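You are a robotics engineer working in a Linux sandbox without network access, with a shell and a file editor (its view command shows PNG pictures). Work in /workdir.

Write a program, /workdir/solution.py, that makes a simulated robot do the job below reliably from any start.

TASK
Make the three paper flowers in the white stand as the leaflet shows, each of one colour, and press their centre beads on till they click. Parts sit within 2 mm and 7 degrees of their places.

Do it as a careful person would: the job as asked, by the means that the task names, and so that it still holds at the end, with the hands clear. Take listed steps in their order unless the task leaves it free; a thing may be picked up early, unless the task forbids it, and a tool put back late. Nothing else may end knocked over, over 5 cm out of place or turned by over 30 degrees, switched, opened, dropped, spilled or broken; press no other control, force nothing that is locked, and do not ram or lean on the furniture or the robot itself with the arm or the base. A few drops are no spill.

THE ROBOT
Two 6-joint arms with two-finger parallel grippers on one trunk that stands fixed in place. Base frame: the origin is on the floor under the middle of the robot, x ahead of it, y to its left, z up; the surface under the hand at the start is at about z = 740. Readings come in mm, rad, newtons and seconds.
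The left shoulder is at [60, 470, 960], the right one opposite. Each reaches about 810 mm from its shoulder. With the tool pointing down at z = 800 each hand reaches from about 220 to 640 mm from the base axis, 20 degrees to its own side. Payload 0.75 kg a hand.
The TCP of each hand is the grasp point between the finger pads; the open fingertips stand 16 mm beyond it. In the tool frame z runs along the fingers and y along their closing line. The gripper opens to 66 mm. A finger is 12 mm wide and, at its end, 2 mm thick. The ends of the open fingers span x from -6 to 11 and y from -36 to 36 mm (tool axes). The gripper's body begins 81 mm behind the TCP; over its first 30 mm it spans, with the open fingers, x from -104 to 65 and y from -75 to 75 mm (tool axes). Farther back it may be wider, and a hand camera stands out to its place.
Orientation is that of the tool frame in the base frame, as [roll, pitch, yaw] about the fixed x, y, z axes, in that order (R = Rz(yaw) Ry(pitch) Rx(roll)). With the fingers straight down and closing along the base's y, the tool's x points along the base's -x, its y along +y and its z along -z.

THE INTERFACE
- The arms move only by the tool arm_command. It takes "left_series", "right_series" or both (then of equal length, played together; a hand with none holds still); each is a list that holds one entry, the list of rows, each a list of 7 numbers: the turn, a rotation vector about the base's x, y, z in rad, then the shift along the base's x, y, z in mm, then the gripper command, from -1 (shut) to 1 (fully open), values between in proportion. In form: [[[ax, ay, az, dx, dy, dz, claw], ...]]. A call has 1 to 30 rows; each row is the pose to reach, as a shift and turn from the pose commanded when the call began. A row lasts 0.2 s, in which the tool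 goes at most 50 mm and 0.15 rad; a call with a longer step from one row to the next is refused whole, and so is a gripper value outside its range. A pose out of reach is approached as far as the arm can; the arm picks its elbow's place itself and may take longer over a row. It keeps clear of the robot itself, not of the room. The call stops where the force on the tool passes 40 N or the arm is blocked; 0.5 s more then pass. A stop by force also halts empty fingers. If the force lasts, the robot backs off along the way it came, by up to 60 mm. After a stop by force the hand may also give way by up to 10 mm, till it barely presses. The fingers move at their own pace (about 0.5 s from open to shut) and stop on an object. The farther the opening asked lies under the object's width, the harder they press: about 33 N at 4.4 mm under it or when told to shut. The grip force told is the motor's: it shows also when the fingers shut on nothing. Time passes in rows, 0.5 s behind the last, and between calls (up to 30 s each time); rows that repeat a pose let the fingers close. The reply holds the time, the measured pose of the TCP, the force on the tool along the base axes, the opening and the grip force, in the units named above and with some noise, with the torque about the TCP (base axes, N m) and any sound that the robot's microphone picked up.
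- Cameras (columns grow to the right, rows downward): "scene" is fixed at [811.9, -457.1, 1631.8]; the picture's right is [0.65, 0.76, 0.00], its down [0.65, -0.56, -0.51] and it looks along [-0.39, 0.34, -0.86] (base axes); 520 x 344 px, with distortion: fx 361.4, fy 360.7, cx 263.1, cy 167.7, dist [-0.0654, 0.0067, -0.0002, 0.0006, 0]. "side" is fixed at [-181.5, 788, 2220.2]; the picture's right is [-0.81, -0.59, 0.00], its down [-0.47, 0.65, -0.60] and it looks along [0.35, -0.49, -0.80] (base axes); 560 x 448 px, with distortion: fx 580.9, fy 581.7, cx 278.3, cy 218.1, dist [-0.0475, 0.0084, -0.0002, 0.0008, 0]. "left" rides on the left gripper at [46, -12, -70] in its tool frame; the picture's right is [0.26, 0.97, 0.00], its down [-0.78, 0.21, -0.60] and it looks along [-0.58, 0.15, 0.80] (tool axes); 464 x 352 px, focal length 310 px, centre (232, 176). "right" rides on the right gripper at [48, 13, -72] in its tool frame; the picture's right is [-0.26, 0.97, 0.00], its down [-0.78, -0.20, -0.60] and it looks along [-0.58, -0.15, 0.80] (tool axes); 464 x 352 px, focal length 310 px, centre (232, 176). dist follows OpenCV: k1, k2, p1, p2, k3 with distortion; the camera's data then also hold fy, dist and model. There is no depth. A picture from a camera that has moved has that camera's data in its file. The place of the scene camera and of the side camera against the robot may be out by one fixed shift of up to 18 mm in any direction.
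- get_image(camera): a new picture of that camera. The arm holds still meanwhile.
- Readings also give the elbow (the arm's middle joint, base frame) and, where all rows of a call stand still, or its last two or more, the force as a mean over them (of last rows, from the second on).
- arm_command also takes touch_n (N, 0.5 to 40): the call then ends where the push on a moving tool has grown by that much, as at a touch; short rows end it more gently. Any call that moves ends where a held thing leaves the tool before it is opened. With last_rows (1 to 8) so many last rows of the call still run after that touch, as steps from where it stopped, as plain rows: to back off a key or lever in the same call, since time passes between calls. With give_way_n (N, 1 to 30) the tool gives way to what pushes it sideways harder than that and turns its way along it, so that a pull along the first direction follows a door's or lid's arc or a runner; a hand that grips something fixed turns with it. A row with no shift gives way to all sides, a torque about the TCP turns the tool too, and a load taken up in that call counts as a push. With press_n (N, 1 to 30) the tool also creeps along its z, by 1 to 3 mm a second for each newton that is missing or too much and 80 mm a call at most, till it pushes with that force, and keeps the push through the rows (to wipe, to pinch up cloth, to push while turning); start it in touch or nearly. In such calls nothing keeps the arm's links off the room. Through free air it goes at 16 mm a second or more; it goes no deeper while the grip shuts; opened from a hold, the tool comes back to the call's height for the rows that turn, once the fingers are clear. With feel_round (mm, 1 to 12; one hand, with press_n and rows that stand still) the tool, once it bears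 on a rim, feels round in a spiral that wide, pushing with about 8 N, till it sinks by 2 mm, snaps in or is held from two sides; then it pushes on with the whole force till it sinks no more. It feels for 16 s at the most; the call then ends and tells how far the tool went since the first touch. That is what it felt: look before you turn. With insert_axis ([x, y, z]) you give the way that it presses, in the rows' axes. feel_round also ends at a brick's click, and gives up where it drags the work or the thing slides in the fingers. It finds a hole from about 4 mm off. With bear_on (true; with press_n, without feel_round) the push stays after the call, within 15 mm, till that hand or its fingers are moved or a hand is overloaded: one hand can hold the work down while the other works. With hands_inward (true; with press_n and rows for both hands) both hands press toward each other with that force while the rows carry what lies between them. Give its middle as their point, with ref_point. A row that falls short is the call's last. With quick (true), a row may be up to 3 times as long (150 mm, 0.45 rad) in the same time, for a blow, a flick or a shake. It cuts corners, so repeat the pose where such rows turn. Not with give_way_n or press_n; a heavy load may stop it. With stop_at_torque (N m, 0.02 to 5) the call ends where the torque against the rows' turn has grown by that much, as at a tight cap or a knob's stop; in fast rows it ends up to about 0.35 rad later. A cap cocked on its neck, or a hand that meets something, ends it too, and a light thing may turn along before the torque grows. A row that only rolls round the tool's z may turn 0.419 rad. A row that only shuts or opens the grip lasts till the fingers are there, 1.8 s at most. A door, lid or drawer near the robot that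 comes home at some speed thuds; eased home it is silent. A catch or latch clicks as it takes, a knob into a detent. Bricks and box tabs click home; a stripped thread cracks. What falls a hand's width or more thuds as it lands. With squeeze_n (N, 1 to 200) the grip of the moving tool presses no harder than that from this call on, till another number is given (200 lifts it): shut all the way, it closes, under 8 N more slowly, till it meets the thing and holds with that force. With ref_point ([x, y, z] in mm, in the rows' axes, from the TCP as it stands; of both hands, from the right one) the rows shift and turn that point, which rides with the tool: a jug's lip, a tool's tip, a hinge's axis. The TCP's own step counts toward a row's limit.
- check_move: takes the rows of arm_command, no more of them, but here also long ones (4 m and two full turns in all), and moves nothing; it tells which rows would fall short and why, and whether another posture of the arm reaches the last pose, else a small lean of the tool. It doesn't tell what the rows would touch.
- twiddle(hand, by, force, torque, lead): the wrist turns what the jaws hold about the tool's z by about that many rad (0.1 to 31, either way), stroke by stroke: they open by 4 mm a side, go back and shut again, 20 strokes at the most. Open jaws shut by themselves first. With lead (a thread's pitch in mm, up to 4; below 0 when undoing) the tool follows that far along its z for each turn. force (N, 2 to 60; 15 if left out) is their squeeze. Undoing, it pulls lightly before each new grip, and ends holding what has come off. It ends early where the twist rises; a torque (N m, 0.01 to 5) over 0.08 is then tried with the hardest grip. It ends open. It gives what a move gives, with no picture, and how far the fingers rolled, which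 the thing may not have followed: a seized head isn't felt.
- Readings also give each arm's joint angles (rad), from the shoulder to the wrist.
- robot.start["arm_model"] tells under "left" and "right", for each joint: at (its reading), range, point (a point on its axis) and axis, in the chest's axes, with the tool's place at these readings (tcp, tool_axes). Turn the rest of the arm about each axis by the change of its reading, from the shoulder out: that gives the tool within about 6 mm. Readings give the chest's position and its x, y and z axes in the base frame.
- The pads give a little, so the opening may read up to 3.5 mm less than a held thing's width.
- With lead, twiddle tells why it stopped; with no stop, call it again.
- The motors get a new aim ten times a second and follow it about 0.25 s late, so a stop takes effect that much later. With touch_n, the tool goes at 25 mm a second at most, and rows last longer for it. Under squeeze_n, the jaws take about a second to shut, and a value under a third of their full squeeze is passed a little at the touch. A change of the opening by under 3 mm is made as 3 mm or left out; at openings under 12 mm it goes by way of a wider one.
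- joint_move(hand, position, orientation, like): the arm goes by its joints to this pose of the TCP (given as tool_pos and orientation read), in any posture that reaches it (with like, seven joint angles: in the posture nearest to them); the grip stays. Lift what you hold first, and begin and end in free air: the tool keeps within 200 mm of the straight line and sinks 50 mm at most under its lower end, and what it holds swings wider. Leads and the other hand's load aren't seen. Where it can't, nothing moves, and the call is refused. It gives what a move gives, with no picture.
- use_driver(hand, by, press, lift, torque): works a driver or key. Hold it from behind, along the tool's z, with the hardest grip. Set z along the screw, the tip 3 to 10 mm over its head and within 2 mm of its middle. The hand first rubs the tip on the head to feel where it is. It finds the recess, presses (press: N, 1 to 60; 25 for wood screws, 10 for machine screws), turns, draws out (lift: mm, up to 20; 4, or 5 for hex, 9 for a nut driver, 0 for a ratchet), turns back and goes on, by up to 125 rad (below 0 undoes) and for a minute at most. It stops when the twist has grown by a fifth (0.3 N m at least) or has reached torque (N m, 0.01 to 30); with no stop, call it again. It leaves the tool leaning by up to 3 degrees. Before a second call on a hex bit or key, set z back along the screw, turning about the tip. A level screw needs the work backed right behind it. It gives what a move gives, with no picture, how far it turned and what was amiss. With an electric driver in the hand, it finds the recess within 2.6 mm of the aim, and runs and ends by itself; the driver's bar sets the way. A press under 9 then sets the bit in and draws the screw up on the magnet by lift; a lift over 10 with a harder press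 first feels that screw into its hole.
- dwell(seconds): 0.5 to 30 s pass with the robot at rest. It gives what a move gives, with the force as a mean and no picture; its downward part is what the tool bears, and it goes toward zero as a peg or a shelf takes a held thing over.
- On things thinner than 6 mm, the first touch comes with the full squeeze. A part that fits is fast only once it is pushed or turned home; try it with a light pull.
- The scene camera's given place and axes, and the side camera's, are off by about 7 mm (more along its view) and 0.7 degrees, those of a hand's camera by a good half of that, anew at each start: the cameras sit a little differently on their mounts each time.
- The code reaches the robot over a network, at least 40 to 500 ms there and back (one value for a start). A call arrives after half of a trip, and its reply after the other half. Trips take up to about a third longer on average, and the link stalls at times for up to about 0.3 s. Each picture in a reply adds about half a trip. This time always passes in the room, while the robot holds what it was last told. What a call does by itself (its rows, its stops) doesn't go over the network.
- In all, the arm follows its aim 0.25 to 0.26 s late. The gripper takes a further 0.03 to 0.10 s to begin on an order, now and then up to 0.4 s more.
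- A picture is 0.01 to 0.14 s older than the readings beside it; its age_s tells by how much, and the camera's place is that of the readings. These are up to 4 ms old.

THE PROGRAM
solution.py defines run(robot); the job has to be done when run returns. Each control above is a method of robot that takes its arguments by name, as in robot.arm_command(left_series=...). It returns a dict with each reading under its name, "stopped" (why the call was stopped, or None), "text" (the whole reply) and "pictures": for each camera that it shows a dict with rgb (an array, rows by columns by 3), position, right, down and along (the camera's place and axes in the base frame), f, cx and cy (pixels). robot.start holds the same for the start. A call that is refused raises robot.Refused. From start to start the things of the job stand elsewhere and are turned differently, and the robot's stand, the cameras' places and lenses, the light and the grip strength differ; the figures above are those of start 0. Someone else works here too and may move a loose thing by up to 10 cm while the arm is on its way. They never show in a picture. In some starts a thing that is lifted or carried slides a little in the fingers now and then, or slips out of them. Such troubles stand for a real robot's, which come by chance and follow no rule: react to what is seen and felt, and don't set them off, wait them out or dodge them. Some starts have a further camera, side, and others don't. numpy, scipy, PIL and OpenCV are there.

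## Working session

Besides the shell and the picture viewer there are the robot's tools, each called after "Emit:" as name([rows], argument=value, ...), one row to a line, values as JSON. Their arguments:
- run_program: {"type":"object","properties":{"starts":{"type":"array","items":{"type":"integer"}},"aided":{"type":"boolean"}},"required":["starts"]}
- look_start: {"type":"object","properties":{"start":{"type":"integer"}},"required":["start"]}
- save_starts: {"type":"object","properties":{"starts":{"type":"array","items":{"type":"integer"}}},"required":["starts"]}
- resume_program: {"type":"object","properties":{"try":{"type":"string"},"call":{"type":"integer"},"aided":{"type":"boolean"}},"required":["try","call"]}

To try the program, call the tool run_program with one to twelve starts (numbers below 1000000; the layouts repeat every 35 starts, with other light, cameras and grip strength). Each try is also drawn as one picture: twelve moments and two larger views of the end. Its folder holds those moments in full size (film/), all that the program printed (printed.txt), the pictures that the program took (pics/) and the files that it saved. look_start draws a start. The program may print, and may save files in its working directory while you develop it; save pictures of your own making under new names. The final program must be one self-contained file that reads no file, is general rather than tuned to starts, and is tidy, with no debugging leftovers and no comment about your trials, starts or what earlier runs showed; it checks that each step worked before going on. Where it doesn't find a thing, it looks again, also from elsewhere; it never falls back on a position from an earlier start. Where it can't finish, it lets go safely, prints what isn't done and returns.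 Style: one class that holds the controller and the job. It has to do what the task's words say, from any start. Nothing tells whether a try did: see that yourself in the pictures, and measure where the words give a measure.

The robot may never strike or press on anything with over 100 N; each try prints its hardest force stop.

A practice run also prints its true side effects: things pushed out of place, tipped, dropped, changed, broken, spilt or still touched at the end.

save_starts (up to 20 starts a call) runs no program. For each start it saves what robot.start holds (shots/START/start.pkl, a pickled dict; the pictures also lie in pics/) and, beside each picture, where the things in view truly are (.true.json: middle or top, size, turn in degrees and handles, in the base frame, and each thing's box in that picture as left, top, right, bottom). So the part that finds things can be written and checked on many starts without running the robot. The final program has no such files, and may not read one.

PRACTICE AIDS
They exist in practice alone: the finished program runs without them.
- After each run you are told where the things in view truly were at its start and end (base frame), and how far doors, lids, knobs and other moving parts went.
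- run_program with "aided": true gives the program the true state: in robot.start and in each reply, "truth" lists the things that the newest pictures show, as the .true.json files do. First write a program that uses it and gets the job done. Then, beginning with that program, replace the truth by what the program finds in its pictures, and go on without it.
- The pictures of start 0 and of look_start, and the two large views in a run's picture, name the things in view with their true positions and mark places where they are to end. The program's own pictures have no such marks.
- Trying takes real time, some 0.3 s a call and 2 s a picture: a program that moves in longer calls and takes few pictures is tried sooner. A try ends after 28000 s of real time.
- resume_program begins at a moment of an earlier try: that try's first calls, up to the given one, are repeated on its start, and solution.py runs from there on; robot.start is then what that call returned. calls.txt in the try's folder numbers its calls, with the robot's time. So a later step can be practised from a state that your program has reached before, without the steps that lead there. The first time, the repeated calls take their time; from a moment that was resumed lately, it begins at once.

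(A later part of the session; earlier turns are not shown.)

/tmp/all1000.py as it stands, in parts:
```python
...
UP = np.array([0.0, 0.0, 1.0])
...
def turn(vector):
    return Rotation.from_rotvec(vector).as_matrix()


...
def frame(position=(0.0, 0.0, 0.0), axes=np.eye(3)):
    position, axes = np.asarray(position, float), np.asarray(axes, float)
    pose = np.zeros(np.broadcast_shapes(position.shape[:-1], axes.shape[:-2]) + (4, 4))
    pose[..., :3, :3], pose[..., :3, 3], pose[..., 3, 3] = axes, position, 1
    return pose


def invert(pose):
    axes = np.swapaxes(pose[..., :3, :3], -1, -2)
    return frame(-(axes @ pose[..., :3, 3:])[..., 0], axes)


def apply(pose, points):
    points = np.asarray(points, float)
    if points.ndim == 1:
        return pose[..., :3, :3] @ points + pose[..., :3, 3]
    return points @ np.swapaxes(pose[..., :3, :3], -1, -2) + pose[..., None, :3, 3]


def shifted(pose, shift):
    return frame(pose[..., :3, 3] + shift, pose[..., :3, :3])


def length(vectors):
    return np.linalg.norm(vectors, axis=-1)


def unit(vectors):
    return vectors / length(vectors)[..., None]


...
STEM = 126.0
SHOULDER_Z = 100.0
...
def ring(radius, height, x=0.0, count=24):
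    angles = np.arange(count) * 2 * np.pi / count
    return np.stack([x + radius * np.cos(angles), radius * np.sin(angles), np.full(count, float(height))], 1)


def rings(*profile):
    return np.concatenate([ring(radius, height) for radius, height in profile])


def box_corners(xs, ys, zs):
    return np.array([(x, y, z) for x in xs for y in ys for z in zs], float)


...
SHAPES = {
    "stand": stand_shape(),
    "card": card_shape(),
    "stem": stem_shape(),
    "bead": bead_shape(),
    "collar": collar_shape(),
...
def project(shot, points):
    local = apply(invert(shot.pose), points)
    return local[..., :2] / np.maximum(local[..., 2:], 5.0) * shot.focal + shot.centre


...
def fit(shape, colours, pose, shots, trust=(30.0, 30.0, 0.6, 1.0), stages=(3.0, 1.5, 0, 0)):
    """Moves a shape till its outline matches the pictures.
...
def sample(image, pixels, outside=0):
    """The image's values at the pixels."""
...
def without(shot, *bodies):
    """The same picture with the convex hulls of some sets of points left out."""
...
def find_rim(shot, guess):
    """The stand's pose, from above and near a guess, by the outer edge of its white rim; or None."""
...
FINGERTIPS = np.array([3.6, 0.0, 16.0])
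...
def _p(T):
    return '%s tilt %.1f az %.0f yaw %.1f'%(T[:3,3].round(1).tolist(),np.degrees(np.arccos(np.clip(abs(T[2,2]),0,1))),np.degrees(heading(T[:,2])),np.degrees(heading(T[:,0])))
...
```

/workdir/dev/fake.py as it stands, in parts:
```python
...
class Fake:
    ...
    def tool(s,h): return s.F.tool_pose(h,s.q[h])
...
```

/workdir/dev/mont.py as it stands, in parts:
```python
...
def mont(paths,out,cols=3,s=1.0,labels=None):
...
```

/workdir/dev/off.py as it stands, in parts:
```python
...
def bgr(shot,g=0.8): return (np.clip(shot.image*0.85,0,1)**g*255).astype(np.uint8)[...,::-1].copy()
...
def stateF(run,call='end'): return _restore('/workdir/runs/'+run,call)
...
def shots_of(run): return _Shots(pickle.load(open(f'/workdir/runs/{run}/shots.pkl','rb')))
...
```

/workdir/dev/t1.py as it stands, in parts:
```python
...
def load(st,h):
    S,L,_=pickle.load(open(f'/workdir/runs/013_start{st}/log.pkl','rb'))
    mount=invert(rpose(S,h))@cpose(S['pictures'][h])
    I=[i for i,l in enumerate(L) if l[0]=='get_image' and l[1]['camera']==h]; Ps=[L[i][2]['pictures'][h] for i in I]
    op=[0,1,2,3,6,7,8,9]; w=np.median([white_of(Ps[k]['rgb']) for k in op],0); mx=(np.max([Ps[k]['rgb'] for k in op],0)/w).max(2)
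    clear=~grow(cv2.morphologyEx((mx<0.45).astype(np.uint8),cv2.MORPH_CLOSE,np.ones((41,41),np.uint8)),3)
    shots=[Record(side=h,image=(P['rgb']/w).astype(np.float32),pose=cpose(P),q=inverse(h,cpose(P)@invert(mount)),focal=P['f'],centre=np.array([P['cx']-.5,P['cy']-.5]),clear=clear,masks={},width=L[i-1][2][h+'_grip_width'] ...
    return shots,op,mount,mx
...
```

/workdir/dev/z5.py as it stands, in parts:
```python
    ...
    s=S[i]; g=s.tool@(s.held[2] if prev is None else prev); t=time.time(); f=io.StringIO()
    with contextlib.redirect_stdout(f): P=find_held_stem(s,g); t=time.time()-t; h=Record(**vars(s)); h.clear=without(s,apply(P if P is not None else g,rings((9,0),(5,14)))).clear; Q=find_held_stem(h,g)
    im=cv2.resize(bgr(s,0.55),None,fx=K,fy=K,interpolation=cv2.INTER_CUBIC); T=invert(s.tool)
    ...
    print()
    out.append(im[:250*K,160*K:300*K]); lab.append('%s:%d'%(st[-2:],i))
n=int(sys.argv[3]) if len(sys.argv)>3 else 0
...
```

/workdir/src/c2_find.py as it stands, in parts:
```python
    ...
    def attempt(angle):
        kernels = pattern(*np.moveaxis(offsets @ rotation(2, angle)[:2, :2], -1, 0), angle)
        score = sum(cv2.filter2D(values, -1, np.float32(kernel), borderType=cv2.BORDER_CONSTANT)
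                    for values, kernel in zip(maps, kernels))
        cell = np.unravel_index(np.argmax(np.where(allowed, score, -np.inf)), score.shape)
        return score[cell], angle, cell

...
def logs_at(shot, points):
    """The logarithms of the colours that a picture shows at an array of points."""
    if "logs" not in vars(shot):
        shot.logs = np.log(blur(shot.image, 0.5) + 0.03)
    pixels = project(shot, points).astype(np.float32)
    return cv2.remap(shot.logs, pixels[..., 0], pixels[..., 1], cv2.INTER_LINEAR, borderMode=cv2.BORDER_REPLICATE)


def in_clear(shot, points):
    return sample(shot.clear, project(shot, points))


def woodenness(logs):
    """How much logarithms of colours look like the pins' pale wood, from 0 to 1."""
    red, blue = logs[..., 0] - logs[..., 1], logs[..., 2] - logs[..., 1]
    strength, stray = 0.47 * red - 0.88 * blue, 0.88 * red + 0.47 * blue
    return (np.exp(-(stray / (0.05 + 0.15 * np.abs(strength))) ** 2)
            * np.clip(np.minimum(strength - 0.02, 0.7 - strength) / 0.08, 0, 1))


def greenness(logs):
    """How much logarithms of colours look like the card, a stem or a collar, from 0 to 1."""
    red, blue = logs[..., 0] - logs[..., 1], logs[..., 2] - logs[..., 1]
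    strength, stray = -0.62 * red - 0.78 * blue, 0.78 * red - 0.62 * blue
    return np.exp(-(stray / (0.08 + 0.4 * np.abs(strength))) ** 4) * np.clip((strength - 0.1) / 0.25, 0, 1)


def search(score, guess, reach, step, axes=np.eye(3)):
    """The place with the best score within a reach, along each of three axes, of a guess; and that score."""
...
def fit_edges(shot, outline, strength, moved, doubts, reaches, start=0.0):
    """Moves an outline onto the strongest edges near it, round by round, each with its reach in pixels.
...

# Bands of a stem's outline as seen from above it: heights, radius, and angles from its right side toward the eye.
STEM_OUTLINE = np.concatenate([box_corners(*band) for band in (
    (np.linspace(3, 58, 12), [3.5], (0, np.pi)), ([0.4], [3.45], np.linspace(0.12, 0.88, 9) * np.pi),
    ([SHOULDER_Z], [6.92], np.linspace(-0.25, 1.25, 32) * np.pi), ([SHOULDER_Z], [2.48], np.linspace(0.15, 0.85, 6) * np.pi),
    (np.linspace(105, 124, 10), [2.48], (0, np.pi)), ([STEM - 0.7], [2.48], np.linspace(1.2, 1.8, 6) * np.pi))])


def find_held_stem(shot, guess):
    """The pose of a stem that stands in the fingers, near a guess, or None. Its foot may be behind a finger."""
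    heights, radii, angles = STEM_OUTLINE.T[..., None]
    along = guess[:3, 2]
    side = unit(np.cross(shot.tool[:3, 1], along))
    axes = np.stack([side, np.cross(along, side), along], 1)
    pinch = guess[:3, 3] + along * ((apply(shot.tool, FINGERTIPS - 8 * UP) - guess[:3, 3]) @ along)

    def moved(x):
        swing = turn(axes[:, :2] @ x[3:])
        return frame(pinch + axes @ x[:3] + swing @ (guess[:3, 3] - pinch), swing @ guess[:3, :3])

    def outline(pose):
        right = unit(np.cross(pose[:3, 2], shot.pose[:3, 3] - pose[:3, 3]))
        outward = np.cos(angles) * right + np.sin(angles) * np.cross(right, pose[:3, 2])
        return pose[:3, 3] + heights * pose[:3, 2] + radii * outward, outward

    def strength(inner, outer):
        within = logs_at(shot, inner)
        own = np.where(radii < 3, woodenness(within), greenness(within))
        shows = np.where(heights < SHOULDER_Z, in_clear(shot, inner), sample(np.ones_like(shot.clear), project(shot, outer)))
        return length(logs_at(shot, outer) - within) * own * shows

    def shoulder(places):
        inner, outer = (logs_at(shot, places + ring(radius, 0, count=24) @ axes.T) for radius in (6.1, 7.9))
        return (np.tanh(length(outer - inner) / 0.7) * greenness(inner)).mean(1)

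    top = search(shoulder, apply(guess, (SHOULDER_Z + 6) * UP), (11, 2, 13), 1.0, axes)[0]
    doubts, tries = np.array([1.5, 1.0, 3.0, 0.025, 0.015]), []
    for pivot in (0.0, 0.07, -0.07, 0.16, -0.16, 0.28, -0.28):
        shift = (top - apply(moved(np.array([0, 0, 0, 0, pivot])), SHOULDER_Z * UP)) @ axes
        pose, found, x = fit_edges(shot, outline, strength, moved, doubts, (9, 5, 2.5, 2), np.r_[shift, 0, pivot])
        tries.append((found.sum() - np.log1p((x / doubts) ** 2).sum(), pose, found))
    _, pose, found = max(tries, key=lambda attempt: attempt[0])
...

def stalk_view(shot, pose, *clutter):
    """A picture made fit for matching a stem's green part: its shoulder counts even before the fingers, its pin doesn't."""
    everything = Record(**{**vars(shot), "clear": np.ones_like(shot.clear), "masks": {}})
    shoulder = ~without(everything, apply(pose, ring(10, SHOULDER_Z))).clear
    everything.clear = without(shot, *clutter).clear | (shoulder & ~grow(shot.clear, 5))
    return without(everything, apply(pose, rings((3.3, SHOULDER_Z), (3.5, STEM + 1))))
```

View /workdir/view/a.png

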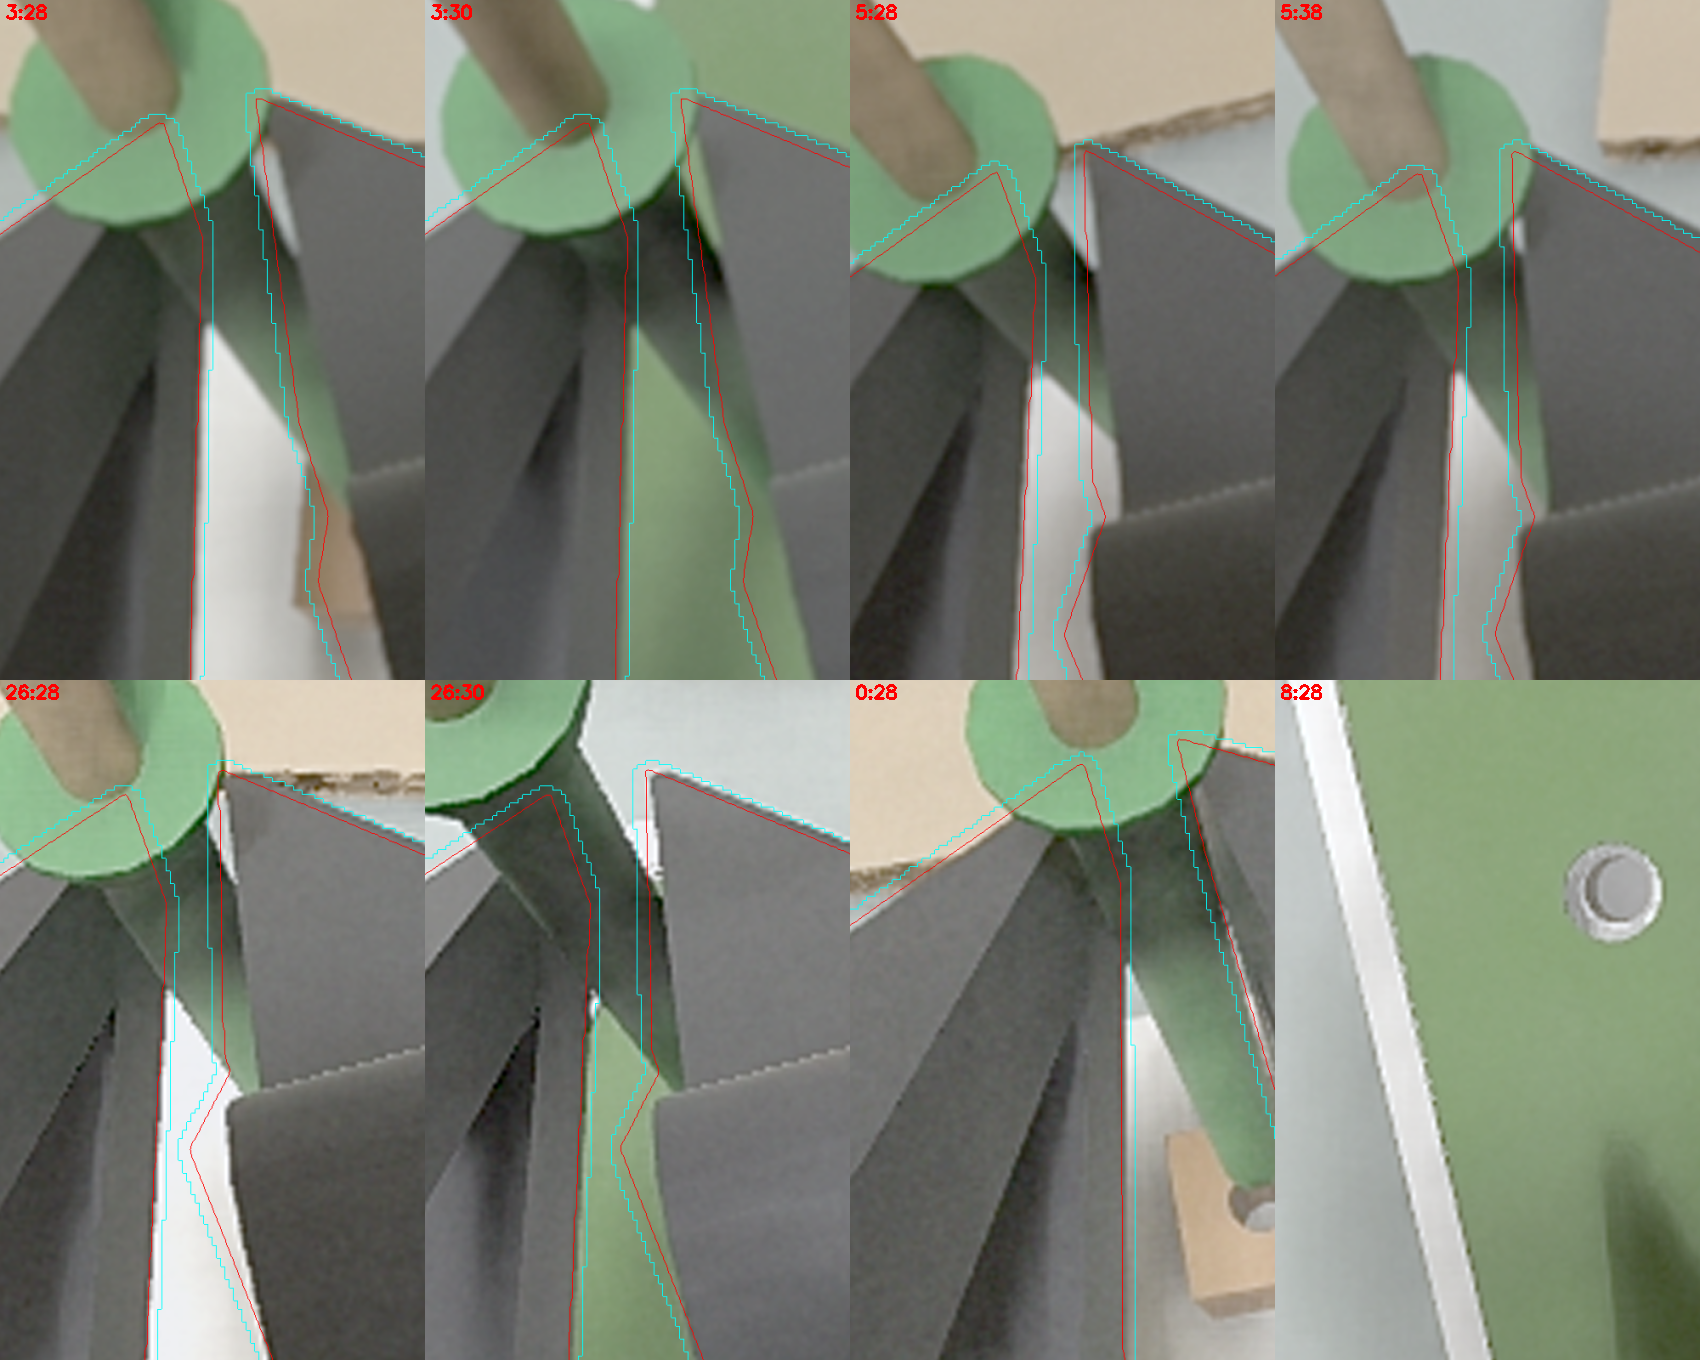

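```bash
cd /workdir && python3 - <<'E'
import re
s=open('src/c2_find.py').read()
a=s.index("# Bands of a stem's outline"); b=s.index("def stalk_view")
new='''# Bands of a stem's outline as seen from above it: heights, radius, and angles from its right side toward the eye.
STEM_OUTLINE = np.concatenate([box_corners(*band) for band in (
    (np.linspace(3, 62, 16), [3.5], (0, np.pi)), ([0.4], [3.45], np.linspace(0.12, 0.88, 9) * np.pi),
    ([SHOULDER_Z], [6.92], np.linspace(-0.25, 1.25, 32) * np.pi), (np.linspace(105, 124, 10), [2.48], (0, np.pi)),
    ([STEM - 0.7], [2.48], np.linspace(1.15, 1.85, 10) * np.pi))])


def find_held_stem(shot, guess):
    """The pose of a stem that stands in the fingers, near a guess, or None. Its foot may be behind a finger."""
    heights, radii, angles = STEM_OUTLINE.T[..., None]
    along = guess[:3, 2]
    side = unit(np.cross(shot.tool[:3, 1], along))
    axes = np.stack([side, np.cross(along, side), along], 1)
    pinch = guess[:3, 3] + along * ((apply(shot.tool, FINGERTIPS - 8 * UP) - guess[:3, 3]) @ along)

    def moved(x):
        swing = turn(axes[:, :2] @ x[3:])
        return frame(pinch + axes @ x[:3] + swing @ (guess[:3, 3] - pinch), swing @ guess[:3, :3])

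    def outline(pose):
        right = unit(np.cross(pose[:3, 2], shot.pose[:3, 3] - pose[:3, 3]))
        outward = np.cos(angles) * right + np.sin(angles) * np.cross(right, pose[:3, 2])
        return pose[:3, 3] + heights * pose[:3, 2] + radii * outward, outward

    def strength(inner, outer):
        within, beyond = logs_at(shot, inner), logs_at(shot, outer)
        shaded = np.clip((beyond - within).min(-1) / 0.4, 0, 1) * (heights > 25) * (heights < SHOULDER_Z)
        own = np.where(radii < 3, woodenness(within), np.maximum(greenness(within), shaded))
        shows = np.where(heights < SHOULDER_Z, in_clear(shot, outer), sample(np.ones_like(shot.clear), project(shot, outer)))
        return length(beyond - within) * own * shows

    def shoulder(places):
        inner, outer = (logs_at(shot, places + ring(radius, 0, count=24) @ axes.T) for radius in (6.1, 7.9))
        return (np.tanh(length(outer - inner) / 0.7) * greenness(inner)).mean(1)

    top = search(shoulder, apply(guess, (SHOULDER_Z + 6) * UP), (11, 2, 13), 1.0, axes)[0]
    doubts, tries = np.array([1.5, 1.0, 3.0, 0.015, 0.02]), []
    for pivot in (0.0, 0.07, -0.07, 0.16, -0.16, 0.28, -0.28):
        shift = (top - apply(moved(np.array([0, 0, 0, 0, pivot])), SHOULDER_Z * UP)) @ axes
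        pose, found, x = fit_edges(shot, outline, strength, moved, doubts, (9, 5, 2.5, 2), np.r_[shift, 0, pivot])
        tries.append((found.sum() - np.log1p((x / doubts) ** 2).sum(), pose, found))
    _, pose, found = max(tries, key=lambda attempt: attempt[0])
    print('stem found', *(part.sum().round(1) for part in np.split(found, [32, 41, 73, 93])))  # DEBUG
    on_shoulder = heights[:, 0] == SHOULDER_Z
    return pose if found[on_shoulder].sum() > 14 and found[~on_shoulder].sum() > 9 else None


'''
s=s[:a]+new+s[b:]
s=s.replace("peaks_","crests")
open('src/c2_find.py','w').write(s)
s=open('dev/z5.py').read()
s=s.replace("h.clear=without(s,apply(P if P is not None else g,rings((9,0),(5,14)))).clear","h.clear=np.zeros_like(s.clear)").replace("160*K:300*K","130*K:290*K")
open('dev/z5.py','w').write(s)
E
time python3 dev/z5.py "0 8 14 33 3 5 26" 3 0 2>&1 | tail -80
```

```text
0 28 pick 13.9 7.0 27.4 16.1 0.3 | foot [-61.2  -2.4  48.1] top [21.6  1.1 -7.7] prior [0.6 2.4 0.7] blind [-0.2  0.4 -0.2] 0.5
0 29 peek 10.8 7.3 25.2 11.6 0.2 | foot [-61.4  -2.2  48.3] top [21.5  0.9 -7.5] prior [ 0.1 -0.2 -0.2] blind [0.3 0.3 0.5] 0.5
0 30 went_in 18.4 2.9 20.3 6.8 0.0 | foot [-53.6  -3.6  53.3] top [25.7 -0.1 -7.5] prior [-7.8  1.5 -5. ] blind [ -8.2   4.9 -12.7] 0.5
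0 39 pick 13.7 7.6 26.9 17.0 0.2 | foot [-60.8  -2.5  46.3] top [22.   1.2 -9.6] prior [1.  2.5 1.3] blind [0.7 0.1 1.6] 0.5
0 40 peek 10.1 7.6 23.8 13.9 0.2 | foot [-61.1  -2.4  46.6] top [21.7  1.1 -9.3] prior [ 0.3 -0.1 -0.2] blind [-0.1  0.6 -0.2] 0.5
0 41 went_in 6.7 3.1 25.4 14.0 0.0 | foot [-63.9   1.7  41.7] top [23.4 -0.5 -6.9] prior [ 2.8 -4.1  4.9] blind [0.4 0.1 0.7] 0.3
8 31 pick 13.3 2.5 24.8 17.0 7.0 | foot [-59.3  -0.1  47.9] top [23.1 -0.  -8.8] prior [-0.   0.1  1.1] blind [-0.2  0.5  0.2] 0.5
8 32 peek 14.6 2.1 23.9 15.9 8.5 | foot [-59.6  -0.1  47.6] top [23.  -0.1 -8.9] prior [ 0.2 -0.1  0.3] blind [-0.6  0.7 -0.5] 0.3
8 33 went_in 8.6 0.0 23.4 18.2 3.5 | foot [-63.6   3.5  40. ] top [24.7 -1.  -6.7] prior [ 4.1 -3.6  7.6] blind [-0.1 -0.2 -0.1] 0.3
8 46 pick 11.6 2.7 28.9 16.9 3.1 | foot [-62.3  -0.8  47.3] top [20.4  0.3 -9. ] prior [0.3 0.8 0.9] blind [-0.   0.1  0.1] 0.3
8 47 peek 14.8 1.1 27.3 16.4 8.1 | foot [-62.6  -0.7  46.9] top [20.3  0.2 -9. ] prior [ 0.3 -0.1  0.4] blind [-0.5  0.4 -0.4] 0.3
8 48 went_in 4.0 0.0 28.5 15.6 8.4 | foot [-62.6   0.9  47.1] top [20.1 -0.1 -9.1] prior [ 0.  -1.6 -0.1] blind [-0. -0. -0.] 0.3
8 51 pick 13.4 2.5 26.5 14.3 8.8 | foot [-62.3  -0.4  48.8] top [20.4  0.2 -7.5] prior [0.1 0.4 0.9] blind [-0.4  0.7 -0.2] 0.3
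8 52 peek 11.5 2.8 26.4 15.8 7.3 | foot [-62.8  -0.3  48.6] top [20.2  0.1 -7.2] prior [ 0.5 -0.1  0.3] blind [-0.7  0.7 -0.5] 0.3
8 53 went_in 10.8 0.2 26.6 16.4 7.3 | foot [-63.1   0.9  48.5] top [20.  -0.3 -7.2] prior [ 0.3 -1.2  0.1] blind [-0.   0.4  0. ] 0.3
14 28 pick 13.5 1.0 26.5 15.3 0.0 | foot [-61.5  -2.2  47.3] top [21.6  0.8 -8.2] prior [0.  2.2 2.5] blind [ 0.8 -0.1  1.9] 0.3
14 29 peek 11.8 1.0 26.6 8.8 0.0 | foot [-61.8  -2.1  46.9] top [21.5  0.8 -8.4] prior [ 0.3 -0.2  0.4] blind None 0.3
14 30 went_in 7.8 2.4 24.9 2.9 0.0 | foot [-52.3  -1.7  39.5] top [ 31.9   1.1 -14.4] prior [-9.4 -0.4  7.5] blind None 0.3
14 35 pick 5.5 0.0 26.0 15.4 0.1 | foot [-60.1   0.7  48. ] top [21.7 -0.4 -9.5] prior [-0.9 -0.7  1.6] blind [-0.4  1.2 -0.6] 0.3
14 36 peek 4.2 0.0 24.9 13.4 1.2 | foot [-60.5   1.2  47.3] top [21.6 -0.4 -9.6] prior [ 0.5 -0.5  0.7] blind [0.2 0.5 0.3] 0.3
14 37 went_in 5.4 0.0 25.5 10.7 0.0 | foot [-61.4   0.8  46. ] top [22.7 -0.7 -8.1] prior [0.9 0.4 1.3] blind [ 0.6 -0.   1.6] 0.3
14 42 pick 1.0 0.0 27.1 13.8 5.7 | foot [-60.8   1.9  43.2] top [ 19.2  -0.3 -16.8] prior [ 0.3 -1.9  4. ] blind [0.1 0.  0.1] 0.3
14 43 peek 0.0 0.0 24.7 8.0 6.5 | foot [-60.7   1.4  43.4] top [ 19.1  -0.2 -16.9] prior [-0.1  0.5 -0.2] blind [0. 0. 0.] 0.3
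14 44 peek 0.0 0.0 26.8 12.2 4.6 | foot [-61.7   1.3  43.1] top [ 18.6  -0.1 -16.5] prior [1.  0.1 0.3] blind [0. 0. 0.] 0.3
33 44 pick 13.0 4.1 24.3 12.9 0.0 | foot [-57.3  -1.2  49.3] top [25.  -0.1 -7.6] prior [-3.9  1.2 -1.2] blind [0.6 0.  1.3] 0.5
33 45 peek 11.4 4.0 23.9 9.3 0.0 | foot [-57.7  -0.8  49.6] top [24.6 -0.2 -7.2] prior [ 0.4 -0.4 -0.3] blind None 0.5
33 46 went_in 11.5 2.8 24.4 7.3 0.0 | foot [-55.2  -1.6  50.8] top [27.4 -1.  -5.6] prior [-2.5  0.9 -1.2] blind None 0.5
33 51 pick 12.6 4.1 27.0 16.0 0.1 | foot [-59.6  -1.7  43.9] top [ 21.6   0.3 -14.5] prior [-0.8  1.7  3.2] blind [ 0.8 -0.2  1.2] 0.5
33 52 peek 14.6 5.0 24.5 10.0 0.5 | foot [-59.7  -1.6  43.9] top [ 21.4   0.1 -14.5] prior [ 0.2 -0.1  0. ] blind [0.1 0.6 0.1] 0.3
33 53 went_in 9.7 2.9 25.9 9.8 0.0 | foot [-55.2  -2.2  38.6] top [ 25.3   0.7 -20.7] prior [-4.6  0.6  5.2] blind [ 2.7 -1.6  4.2] 0.3
33 60 pick 14.4 0.1 23.5 9.5 2.3 | foot [-61.4   4.1  46.4] top [21.3 -2.3 -9.5] prior [-0.9 -4.1  3.5] blind [ 2.2 -1.8  5.5] 0.3
33 61 peek 14.8 0.4 24.0 7.1 1.7 | foot [-61.7   4.4  44.4] top [ 21.7  -1.8 -10.6] prior [ 0.3 -0.3  1.9] blind [1.2 0.5 2.4] 0.3
33 62 went_in 8.7 0.0 25.3 9.9 0.1 | foot [-61.6   2.7  46.1] top [21.2 -1.6 -9.8] prior [-0.   1.6 -1.7] blind [-0.4  1.3 -1. ] 0.3
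3 28 pick 6.7 0.0 27.2 14.8 4.5 | foot [-61.9   0.4  46.2] top [21.6  0.8 -8.8] prior [ 1.  -0.4  3. ] blind [0.1 0.2 0.1] 0.3
3 29 peek 6.3 0.0 24.4 9.5 7.5 | foot [-63.    0.8  46.9] top [20.6  0.6 -8.1] prior [ 1.1 -0.5 -0.7] blind [0.  0.1 0. ] 0.3
3 30 peek 6.2 0.0 20.9 10.8 4.9 | foot [-63.1   0.8  46.8] top [20.6  0.5 -7.9] prior [0.2 0.  0.1] blind [0.1 0.2 0.2] 0.3
5 28 pick 1.1 0.0 26.1 15.4 5.2 | foot [-61.    2.2  46.5] top [22.2 -0.5 -9. ] prior [ 0.2 -2.2  2.3] blind [0.  0.1 0. ] 0.3
5 29 peek 0.9 0.0 26.1 11.7 5.4 | foot [-60.9   2.1  46.6] top [22.1 -0.4 -9.1] prior [-0.1  0.  -0.1] blind [0.  0.2 0.1] 0.3
5 30 went_in 2.0 0.0 16.7 10.3 7.5 | foot [-61.8  -0.6  45.6] top [22.2  0.4 -8.6] prior [1.  2.8 1.1] blind [-0.   0.1  0. ] 0.3
5 33 pick 1.4 0.0 27.8 15.8 6.5 | foot [-62.4   0.1  47. ] top [21.2  0.2 -7.9] prior [ 2.4 -0.1  1.5] blind [ 0.2 -0.1  0.5] 0.3
5 34 peek 1.0 0.0 25.5 11.2 7.2 | foot [-63.3   0.8  46.6] top [20.8 -0.1 -7.6] prior [ 0.9 -0.7  0.4] blind [ 0.1  0.1 -0. ] 0.4
5 35 went_in 0.9 0.0 26.4 12.1 8.2 | foot [-63.5   2.7  45.9] top [20.8 -0.8 -7.6] prior [ 0.3 -1.9  0.6] blind [0.1 0.1 0.1] 0.3
5 38 pick 4.1 0.0 27.8 14.0 6.4 | foot [-62.1  -4.7  44.2] top [21.9  2.  -9.7] prior [0.8 4.7 2.9] blind [0.1 0.2 0.2] 0.3
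5 39 peek 4.3 0.0 26.5 10.5 2.1 | foot [-62.1  -4.8  44.6] top [21.7  2.  -9.6] prior [-0.   0.1 -0.4] blind [-0.   0.2  0. ] 0.3
5 40 peek 4.1 0.0 26.1 6.6 5.7 | foot [-62.2  -4.7  44.3] top [21.7  2.  -9.8] prior [ 0.2 -0.1  0.3] blind [0.2 0.3 0.2] 0.3
26 28 pick 2.3 0.0 27.4 17.9 3.2 | foot [-62.4  -2.1  46.3] top [21.3  1.1 -8.3] prior [1.4 2.1 2.8] blind [0.  0.2 0.1] 0.3
26 29 peek 1.8 0.0 25.7 14.9 4.9 | foot [-62.8  -1.9  46.3] top [21.1  1.  -8. ] prior [ 0.4 -0.2  0. ] blind [-0.   0.3  0. ] 0.3
26 30 went_in 4.2 0.0 21.4 14.3 0.0 | foot [-54.7   0.   40.3] top [ 29.    0.6 -14.5] prior [-8.1 -1.9  6. ] blind [ 0.7 -0.2  1.4] 0.3
26 48 pick 0.6 0.0 25.8 18.2 6.2 | foot [-59.9  -2.   46.9] top [ 22.2   1.3 -10.1] prior [0.8 2.  1.5] blind [-0.   0.2 -0. ] 0.3
26 49 peek 0.4 0.0 25.6 16.7 6.7 | foot [-60.   -1.8  46.9] top [ 22.2   1.2 -10.1] prior [ 0.1 -0.2 -0. ] blind [0.  0.1 0.1] 0.3
26 50 went_in 0.4 0.0 24.3 18.3 3.5 | foot [-63.1   1.2  41. ] top [23.8  0.1 -8.5] prior [ 3.1 -3.   5.9] blind [-0.   0.1 -0. ] 0.3
real	0m37.603s
user	0m37.220s
sys	0m0.344s
```

```bash
cd /workdir && cat > dev/z7.py <<'E'
exec(open('/workdir/dev/off.py').read())
out=[];lab=[]
for a in sys.argv[1].split():
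    st,i=a.rsplit(':',1); s=shots_of(st if '_' in st else '025_start'+st)[int(i)]
    im=bgr(s)
    if len(sys.argv)>4 and s.held: outline(im,s,SHAPES[s.held[0]],s.tool@s.held[2])
    out.append(im); lab.append(a[-9:])
mont(out,"view/a.png",int(sys.argv[2]),float(sys.argv[3]),lab)
E
python3 dev/z7.py "0:28 0:29 14:28 14:29 33:44 33:45 33:60 8:31" 4 0.9
```

```text
(no output)
```

View /workdir/view/a.png

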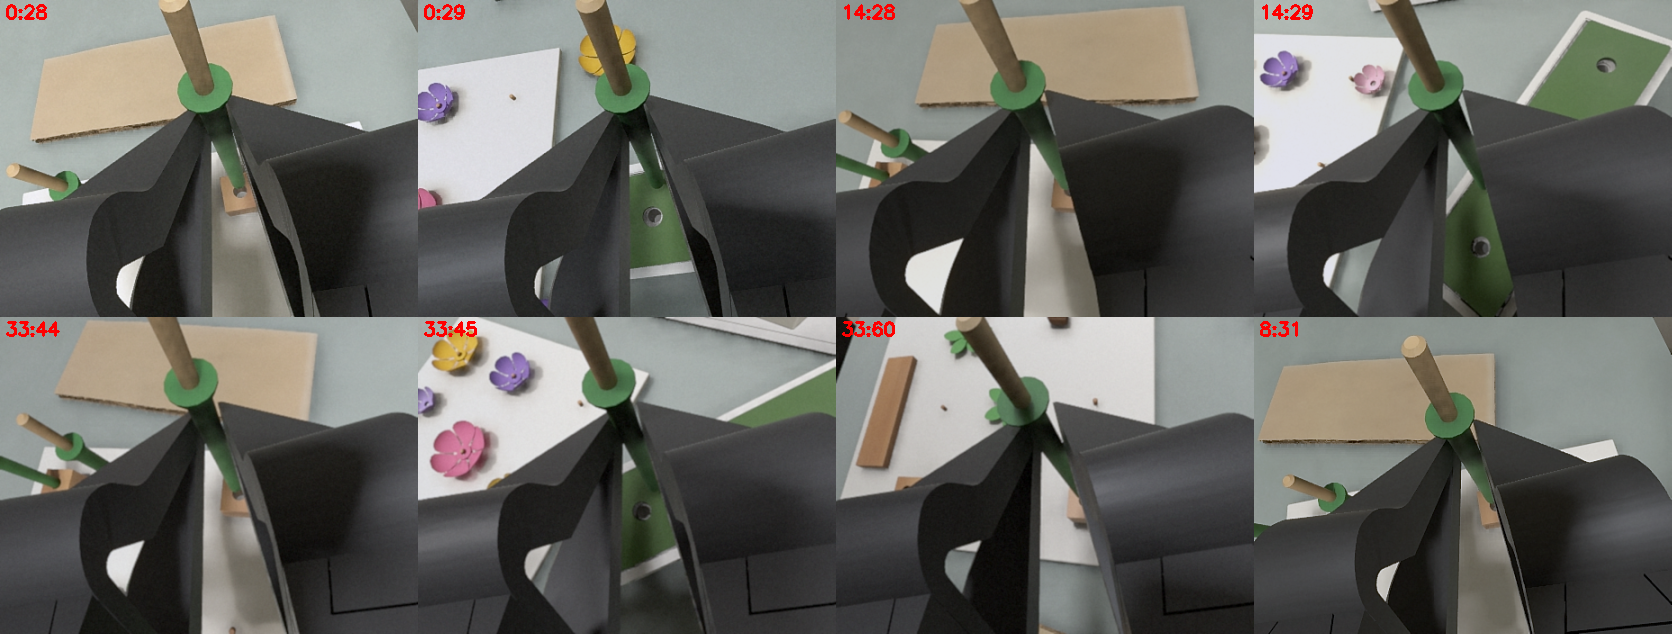

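```bash
cd /workdir && ls runs/025_start0 && cat runs/025_start0/printed.txt | head -30; grep -h "card seat\|lowered 0 \|shut card\|load card" runs/025_start*/trace.txt; cat > dev/z8.py <<'E'
exec(open('/workdir/dev/off.py').read())
out=[];lab=[]
for st in sys.argv[1].split():
    run=st if '_' in st else '025_start'+st; S=shots_of(run); marks=pickle.load(open(f'runs/{run}/marks.pkl','rb'))
    idx=[i for i in range(len(S)) if S.S[i].by in('lay_card',) and not S.S[i].held]
    if not idx: continue
    F=stateF(run,min(k for k in marks if k!='end' and k>=S.S[idx[-1]].call))
    for i in idx:
        s=S[i]; R=find_rim(s,F.stand.pose); im=cv2.resize(bgr(s),None,fx=2,fy=2,interpolation=cv2.INTER_CUBIC)
        if R is not None:
            C,miss=fit(SHAPES['card'],['green'],shifted(R,-3*UP),[s],(4,.01,1e-4,.05),(4,2,0,0))
            print(st,i,'rim',_p(invert(F.stand.pose)@R),'card',_p(invert(R)@C),round(miss,3))
            for p in project(s,apply(R,np.r_[box_corners(np.linspace(-105,105,43),(-34,34),[0]),box_corners((-105,105),np.linspace(-34,34,15),[0])])): cv2.circle(im,tuple(np.int32((p+.5)*2)),1,(0,0,255),-1)
        out.append(im); lab.append(f'{st}:{i}')
mont(out,"view/a.png",3,0.62,lab) 
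E
python3 dev/z8.py "0 3 5 8 14 26 33"
```

```text
base.pkl
calls.txt
film
film.png
log.pkl
marks.pkl
pics
printed.txt
shots.pkl
solution.py
trace.txt
Trouble: the stem missed its hole.
Trouble: the stem missed its hole.
Trouble: the stem missed its hole.
Trouble: the stem missed its hole.
Trouble: the stem missed its hole.
Trouble: the stem sits badly in the fingers.
calls 264 pics 54 clock 515.9 real s 1274 cpu 55
Not done: the stem of the pink flower.
shut card right 53.7 miss [-0.7 -0.1 -0.8] [375.8, -294.8, 768.1] tilt 30.0 az -90 yaw -90.0
load card moved [-0.3 -0.6 -0. ] turn [-0.   0.   0.1] miss 0.043 shown 0.61 53.7
load card moved [ 0.  -0.5 -0. ] turn [ 0. -0.  0.] miss 0.003 shown 0.59 53.7
load card moved [ 0.   0.1 -0. ] turn [ 0. -0.  0.] miss 0.003 shown 0.59 53.7
load card moved [-0.  -0.3 -0. ] turn [ 0. -0. -0.] miss 0.004 shown 0.59 53.7
lowered 0 [-0.   0.5  0.5]
card seat [0.4, -0.1, 3.8] tilt 1.3 az 105 yaw -0.0 0.005978934
shut card left 53.4 miss [-0.3  1.2 -1.9] [331.2, -143.5, 768.1] tilt 30.0 az -90 yaw -89.9
load card moved [-0.4 -0.   0. ] turn [ 0.  -0.   0.1] miss 0.051 shown 0.45 53.4
load card moved [-0.   0.1  0. ] turn [0. 0. 0.] miss 0.040 shown 0.45 53.4
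load card moved [-0.1  0.   0. ] turn [ 0.  0. -0.] miss 0.021 shown 0.45 53.4
load card moved [0.  0.1 0. ] turn [0.  0.  0.1] miss 0.039 shown 0.45 53.4
lowered 0 [-0.1 -0.6  1. ]
card seat [-0.5, 0.6, 2.3] tilt 1.9 az -138 yaw -0.4 0.0049548284
shut card right 53.5 miss [ 0.7 -0.2 -0.3] [378.5, -148.6, 767.0] tilt 38.0 az -90 yaw -90.1
load card moved [-0.1  0.7  0. ] turn [ 0. -0. -0.] miss 0.009 shown 0.50 53.5
load card moved [-0.1  0.2  0. ] turn [0.  0.  0.1] miss 0.007 shown 0.50 53.5
load card moved [0.1 0.  0. ] turn [0. 0. 0.] miss 0.006 shown 0.50 53.5
load card moved [-0.  0.  0.] turn [0. 0. 0.] miss 0.005 shown 0.50 53.5
lowered 0 [ 0.5 -0.2  1.3]
card seat [0.4, 0.1, 2.7] tilt 4.6 az 104 yaw 0.5 0.0052027064
shut card right 53.7 miss [ 0.2 -0.6  0.3] [352.6, -268.1, 767.0] tilt 38.0 az -90 yaw -89.7
load card moved [-0.2 -0.6  0. ] turn [ 0.  -0.  -0.2] miss 0.019 shown 0.63 53.7
load card moved [-0.9 -0.1  0. ] turn [ 0.   0.  -0.2] miss 0.039 shown 0.63 53.7
load card moved [ 0.4 -0.1 -0. ] turn [0. 0. 0.] miss 0.043 shown 0.63 53.7
load card moved [-0.6  0.2  0. ] turn [ 0.   0.  -0.1] miss 0.022 shown 0.63 53.7
lowered 0 [-0.1  0.3  0.5]
card seat [1.0, 3.3, 2.1] tilt 0.6 az -68 yaw 0.1 0.008515122
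shut card right 53.6 miss [0.7 0.2 0.4] [327.5, -189.3, 769.0] tilt 20.0 az -90 yaw -89.6
load card moved [ 0.5 -2.2  0. ] turn [0.  0.  0.2] miss 0.108 shown 0.64 53.6
shut card left 53.6 miss [ 0.3 -0.8  1.2] [321.6, 37.3, 756.7] tilt 0.0 az 0 yaw 113.0
load card moved [ 0. -0.  0.] turn [ 0.  -0.   0.1] miss 0.016 shown 0.66 53.6
load card moved [-1.   0.8  0. ] turn [-0.  -0.  -0.1] miss 0.019 shown 0.66 53.6
load card moved [-0.1  0.1  0. ] turn [-0.  -0.   0.1] miss 0.018 shown 0.51 53.6
load card moved [ 1.  -0.8  0. ] turn [-0. -0.  0.] miss 0.023 shown 0.66 53.6
load card moved [-0.3  0.2  0. ] turn [-0. -0.  0.] miss 0.021 shown 0.66 53.6
shut card left 53.6 miss [ 0.6 -1.1  1.2] [321.3, 36.7, 756.7] tilt 0.0 az 0 yaw 112.6
load card moved [ 0.3 -0.7  0. ] turn [-0.   0.  -0.1] miss 0.016 shown 0.66 53.6
load card moved [-0.3  0.2  0. ] turn [-0.  -0.  -0.1] miss 0.027 shown 0.66 53.6
load card moved [-0.4  0.3  0. ] turn [-0. -0.  0.] miss 0.022 shown 0.66 53.6
load card moved [ 0.5 -0.4  0. ] turn [-0.  -0.  -0.1] miss 0.019 shown 0.66 53.6
lowered 0 [ 0.3  0.2 -0. ]
card seat [0.7, 0.2, 3.6] tilt 2.6 az 99 yaw 0.7 0.0055218884
shut card right 53.7 miss [ 0.3 -0.   0.3] [332.4, -292.9, 768.1] tilt 30.0 az -90 yaw -90.1
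load card moved [ 0.4 -0.2  0. ] turn [ 0.  -0.   0.2] miss 0.072 shown 0.53 53.7
load card moved [-0.6  0.   0. ] turn [ 0.  0. -0.] miss 0.058 shown 0.53 53.7
load card moved [-0.2  0.1  0. ] turn [0. 0. 0.] miss 0.053 shown 0.53 53.7
load card moved [ 0.4 -0.1  0. ] turn [ 0.  0. -0.] miss 0.051 shown 0.53 53.7
lowered 0 [-0.4  0.7  0.3]
card seat [-0.2, -0.1, 0.3] tilt 1.4 az 94 yaw -0.2 0.00890793
shut card right 53.7 miss [ 0.6 -0.1 -0.2] [382.3, -296.9, 768.1] tilt 30.0 az -90 yaw -90.4
load card moved [ 0.  -0.2  0. ] turn [-0.  -0.  -0.2] miss 0.166 shown 0.63 53.7
load card moved [-0.1 -0.3  0. ] turn [-0.  0.  0.] miss 0.048 shown 0.63 53.7
load card moved [-0.1 -0.2  0. ] turn [-0.  0. -0.] miss 0.067 shown 0.63 53.7
load card moved [0. 0. 0.] turn [-0.  0. -0.] miss 0.056 shown 0.63 53.7
lowered 0 [0.1 0.1 0.4]
card seat [-0.0, 0.3, 2.2] tilt 3.6 az -95 yaw 0.2 0.039495394
rim [23.2 23.5] 11.7
0 25 rim [0.3, -0.1, 1.1] tilt 0.0 az 0 yaw -1.1 card [-0.9, -0.1, -3.0] tilt 0.0 az -21 yaw 1.1 0.006
rim [29.3 32.3] 11.9
0 26 rim [-0.1, 0.4, 1.6] tilt 0.0 az 0 yaw -1.0 card [-0.1, -0.1, -3.0] tilt 0.0 az -46 yaw 1.0 0.006
rim [22.6 15.2] 10.6
3 25 rim [0.3, 5.6, 2.4] tilt 0.0 az 0 yaw 1.6 card [0.6, -2.1, -3.0] tilt 0.0 az -3 yaw -1.6 0.005
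rim [29.4 27.6] 11.1
3 26 rim [0.2, 5.0, 3.4] tilt 0.0 az 0 yaw 1.7 card [0.1, -2.0, -3.0] tilt 0.0 az -5 yaw -1.6 0.011
rim [28.2 25.1] 10.7
5 25 rim [-0.6, 0.1, 1.1] tilt 0.0 az 0 yaw -0.3 card [0.1, -0.3, -3.0] tilt 0.0 az -0 yaw 0.1 0.011
rim [32.8 30.1] 11.7
5 26 rim [-1.0, 0.5, 2.2] tilt 0.0 az 0 yaw -0.3 card [0.5, -0.2, -3.0] tilt 0.0 az -77 yaw 0.1 0.015
rim [26.4 29.4] 7.6
8 28 rim [0.2, -0.0, 0.2] tilt 0.0 az 0 yaw 0.5 card [-0.9, 0.7, -3.0] tilt 0.0 az -30 yaw -0.3 0.047
rim [29.6 32.6] 11.7
8 29 rim [0.3, -0.3, 0.4] tilt 0.0 az 0 yaw 0.5 card [-0.5, 0.4, -3.0] tilt 0.0 az -72 yaw -0.2 0.004
rim [17.9 20.5] 11.9
14 25 rim [-0.2, 0.0, 1.2] tilt 0.0 az 0 yaw 0.3 card [0.3, 0.9, -3.0] tilt 0.0 az -167 yaw -0.7 0.007
rim [21.4 23.5] 11.9
14 26 rim [-0.0, -0.2, 1.9] tilt 0.0 az 0 yaw 0.3 card [0.1, 0.6, -3.0] tilt 0.0 az -177 yaw -0.6 0.003
rim [20.6 23.4] 11.9
26 25 rim [-0.2, 0.8, 0.8] tilt 0.0 az 0 yaw -0.2 card [0.6, -0.9, -3.0] tilt 0.0 az 162 yaw 0.6 0.004
rim [27.5 31.1] 11.9
26 26 rim [0.1, 1.3, 2.1] tilt 0.0 az 0 yaw -0.2 card [0.7, -0.8, -3.0] tilt 0.0 az 176 yaw 0.7 0.004
rim [21.2 18.7] 7.9
33 41 rim [1.7, 1.2, 3.0] tilt 0.0 az 0 yaw 0.1 card [-0.8, -1.2, -3.0] tilt 0.0 az 83 yaw 0.5 0.007
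rim [20.8 17.7] 11.9
33 42 rim [0.7, 1.2, 3.8] tilt 0.0 az 0 yaw 0.0 card [-0.1, -1.0, -3.0] tilt 0.0 az 145 yaw 0.6 0.004
```

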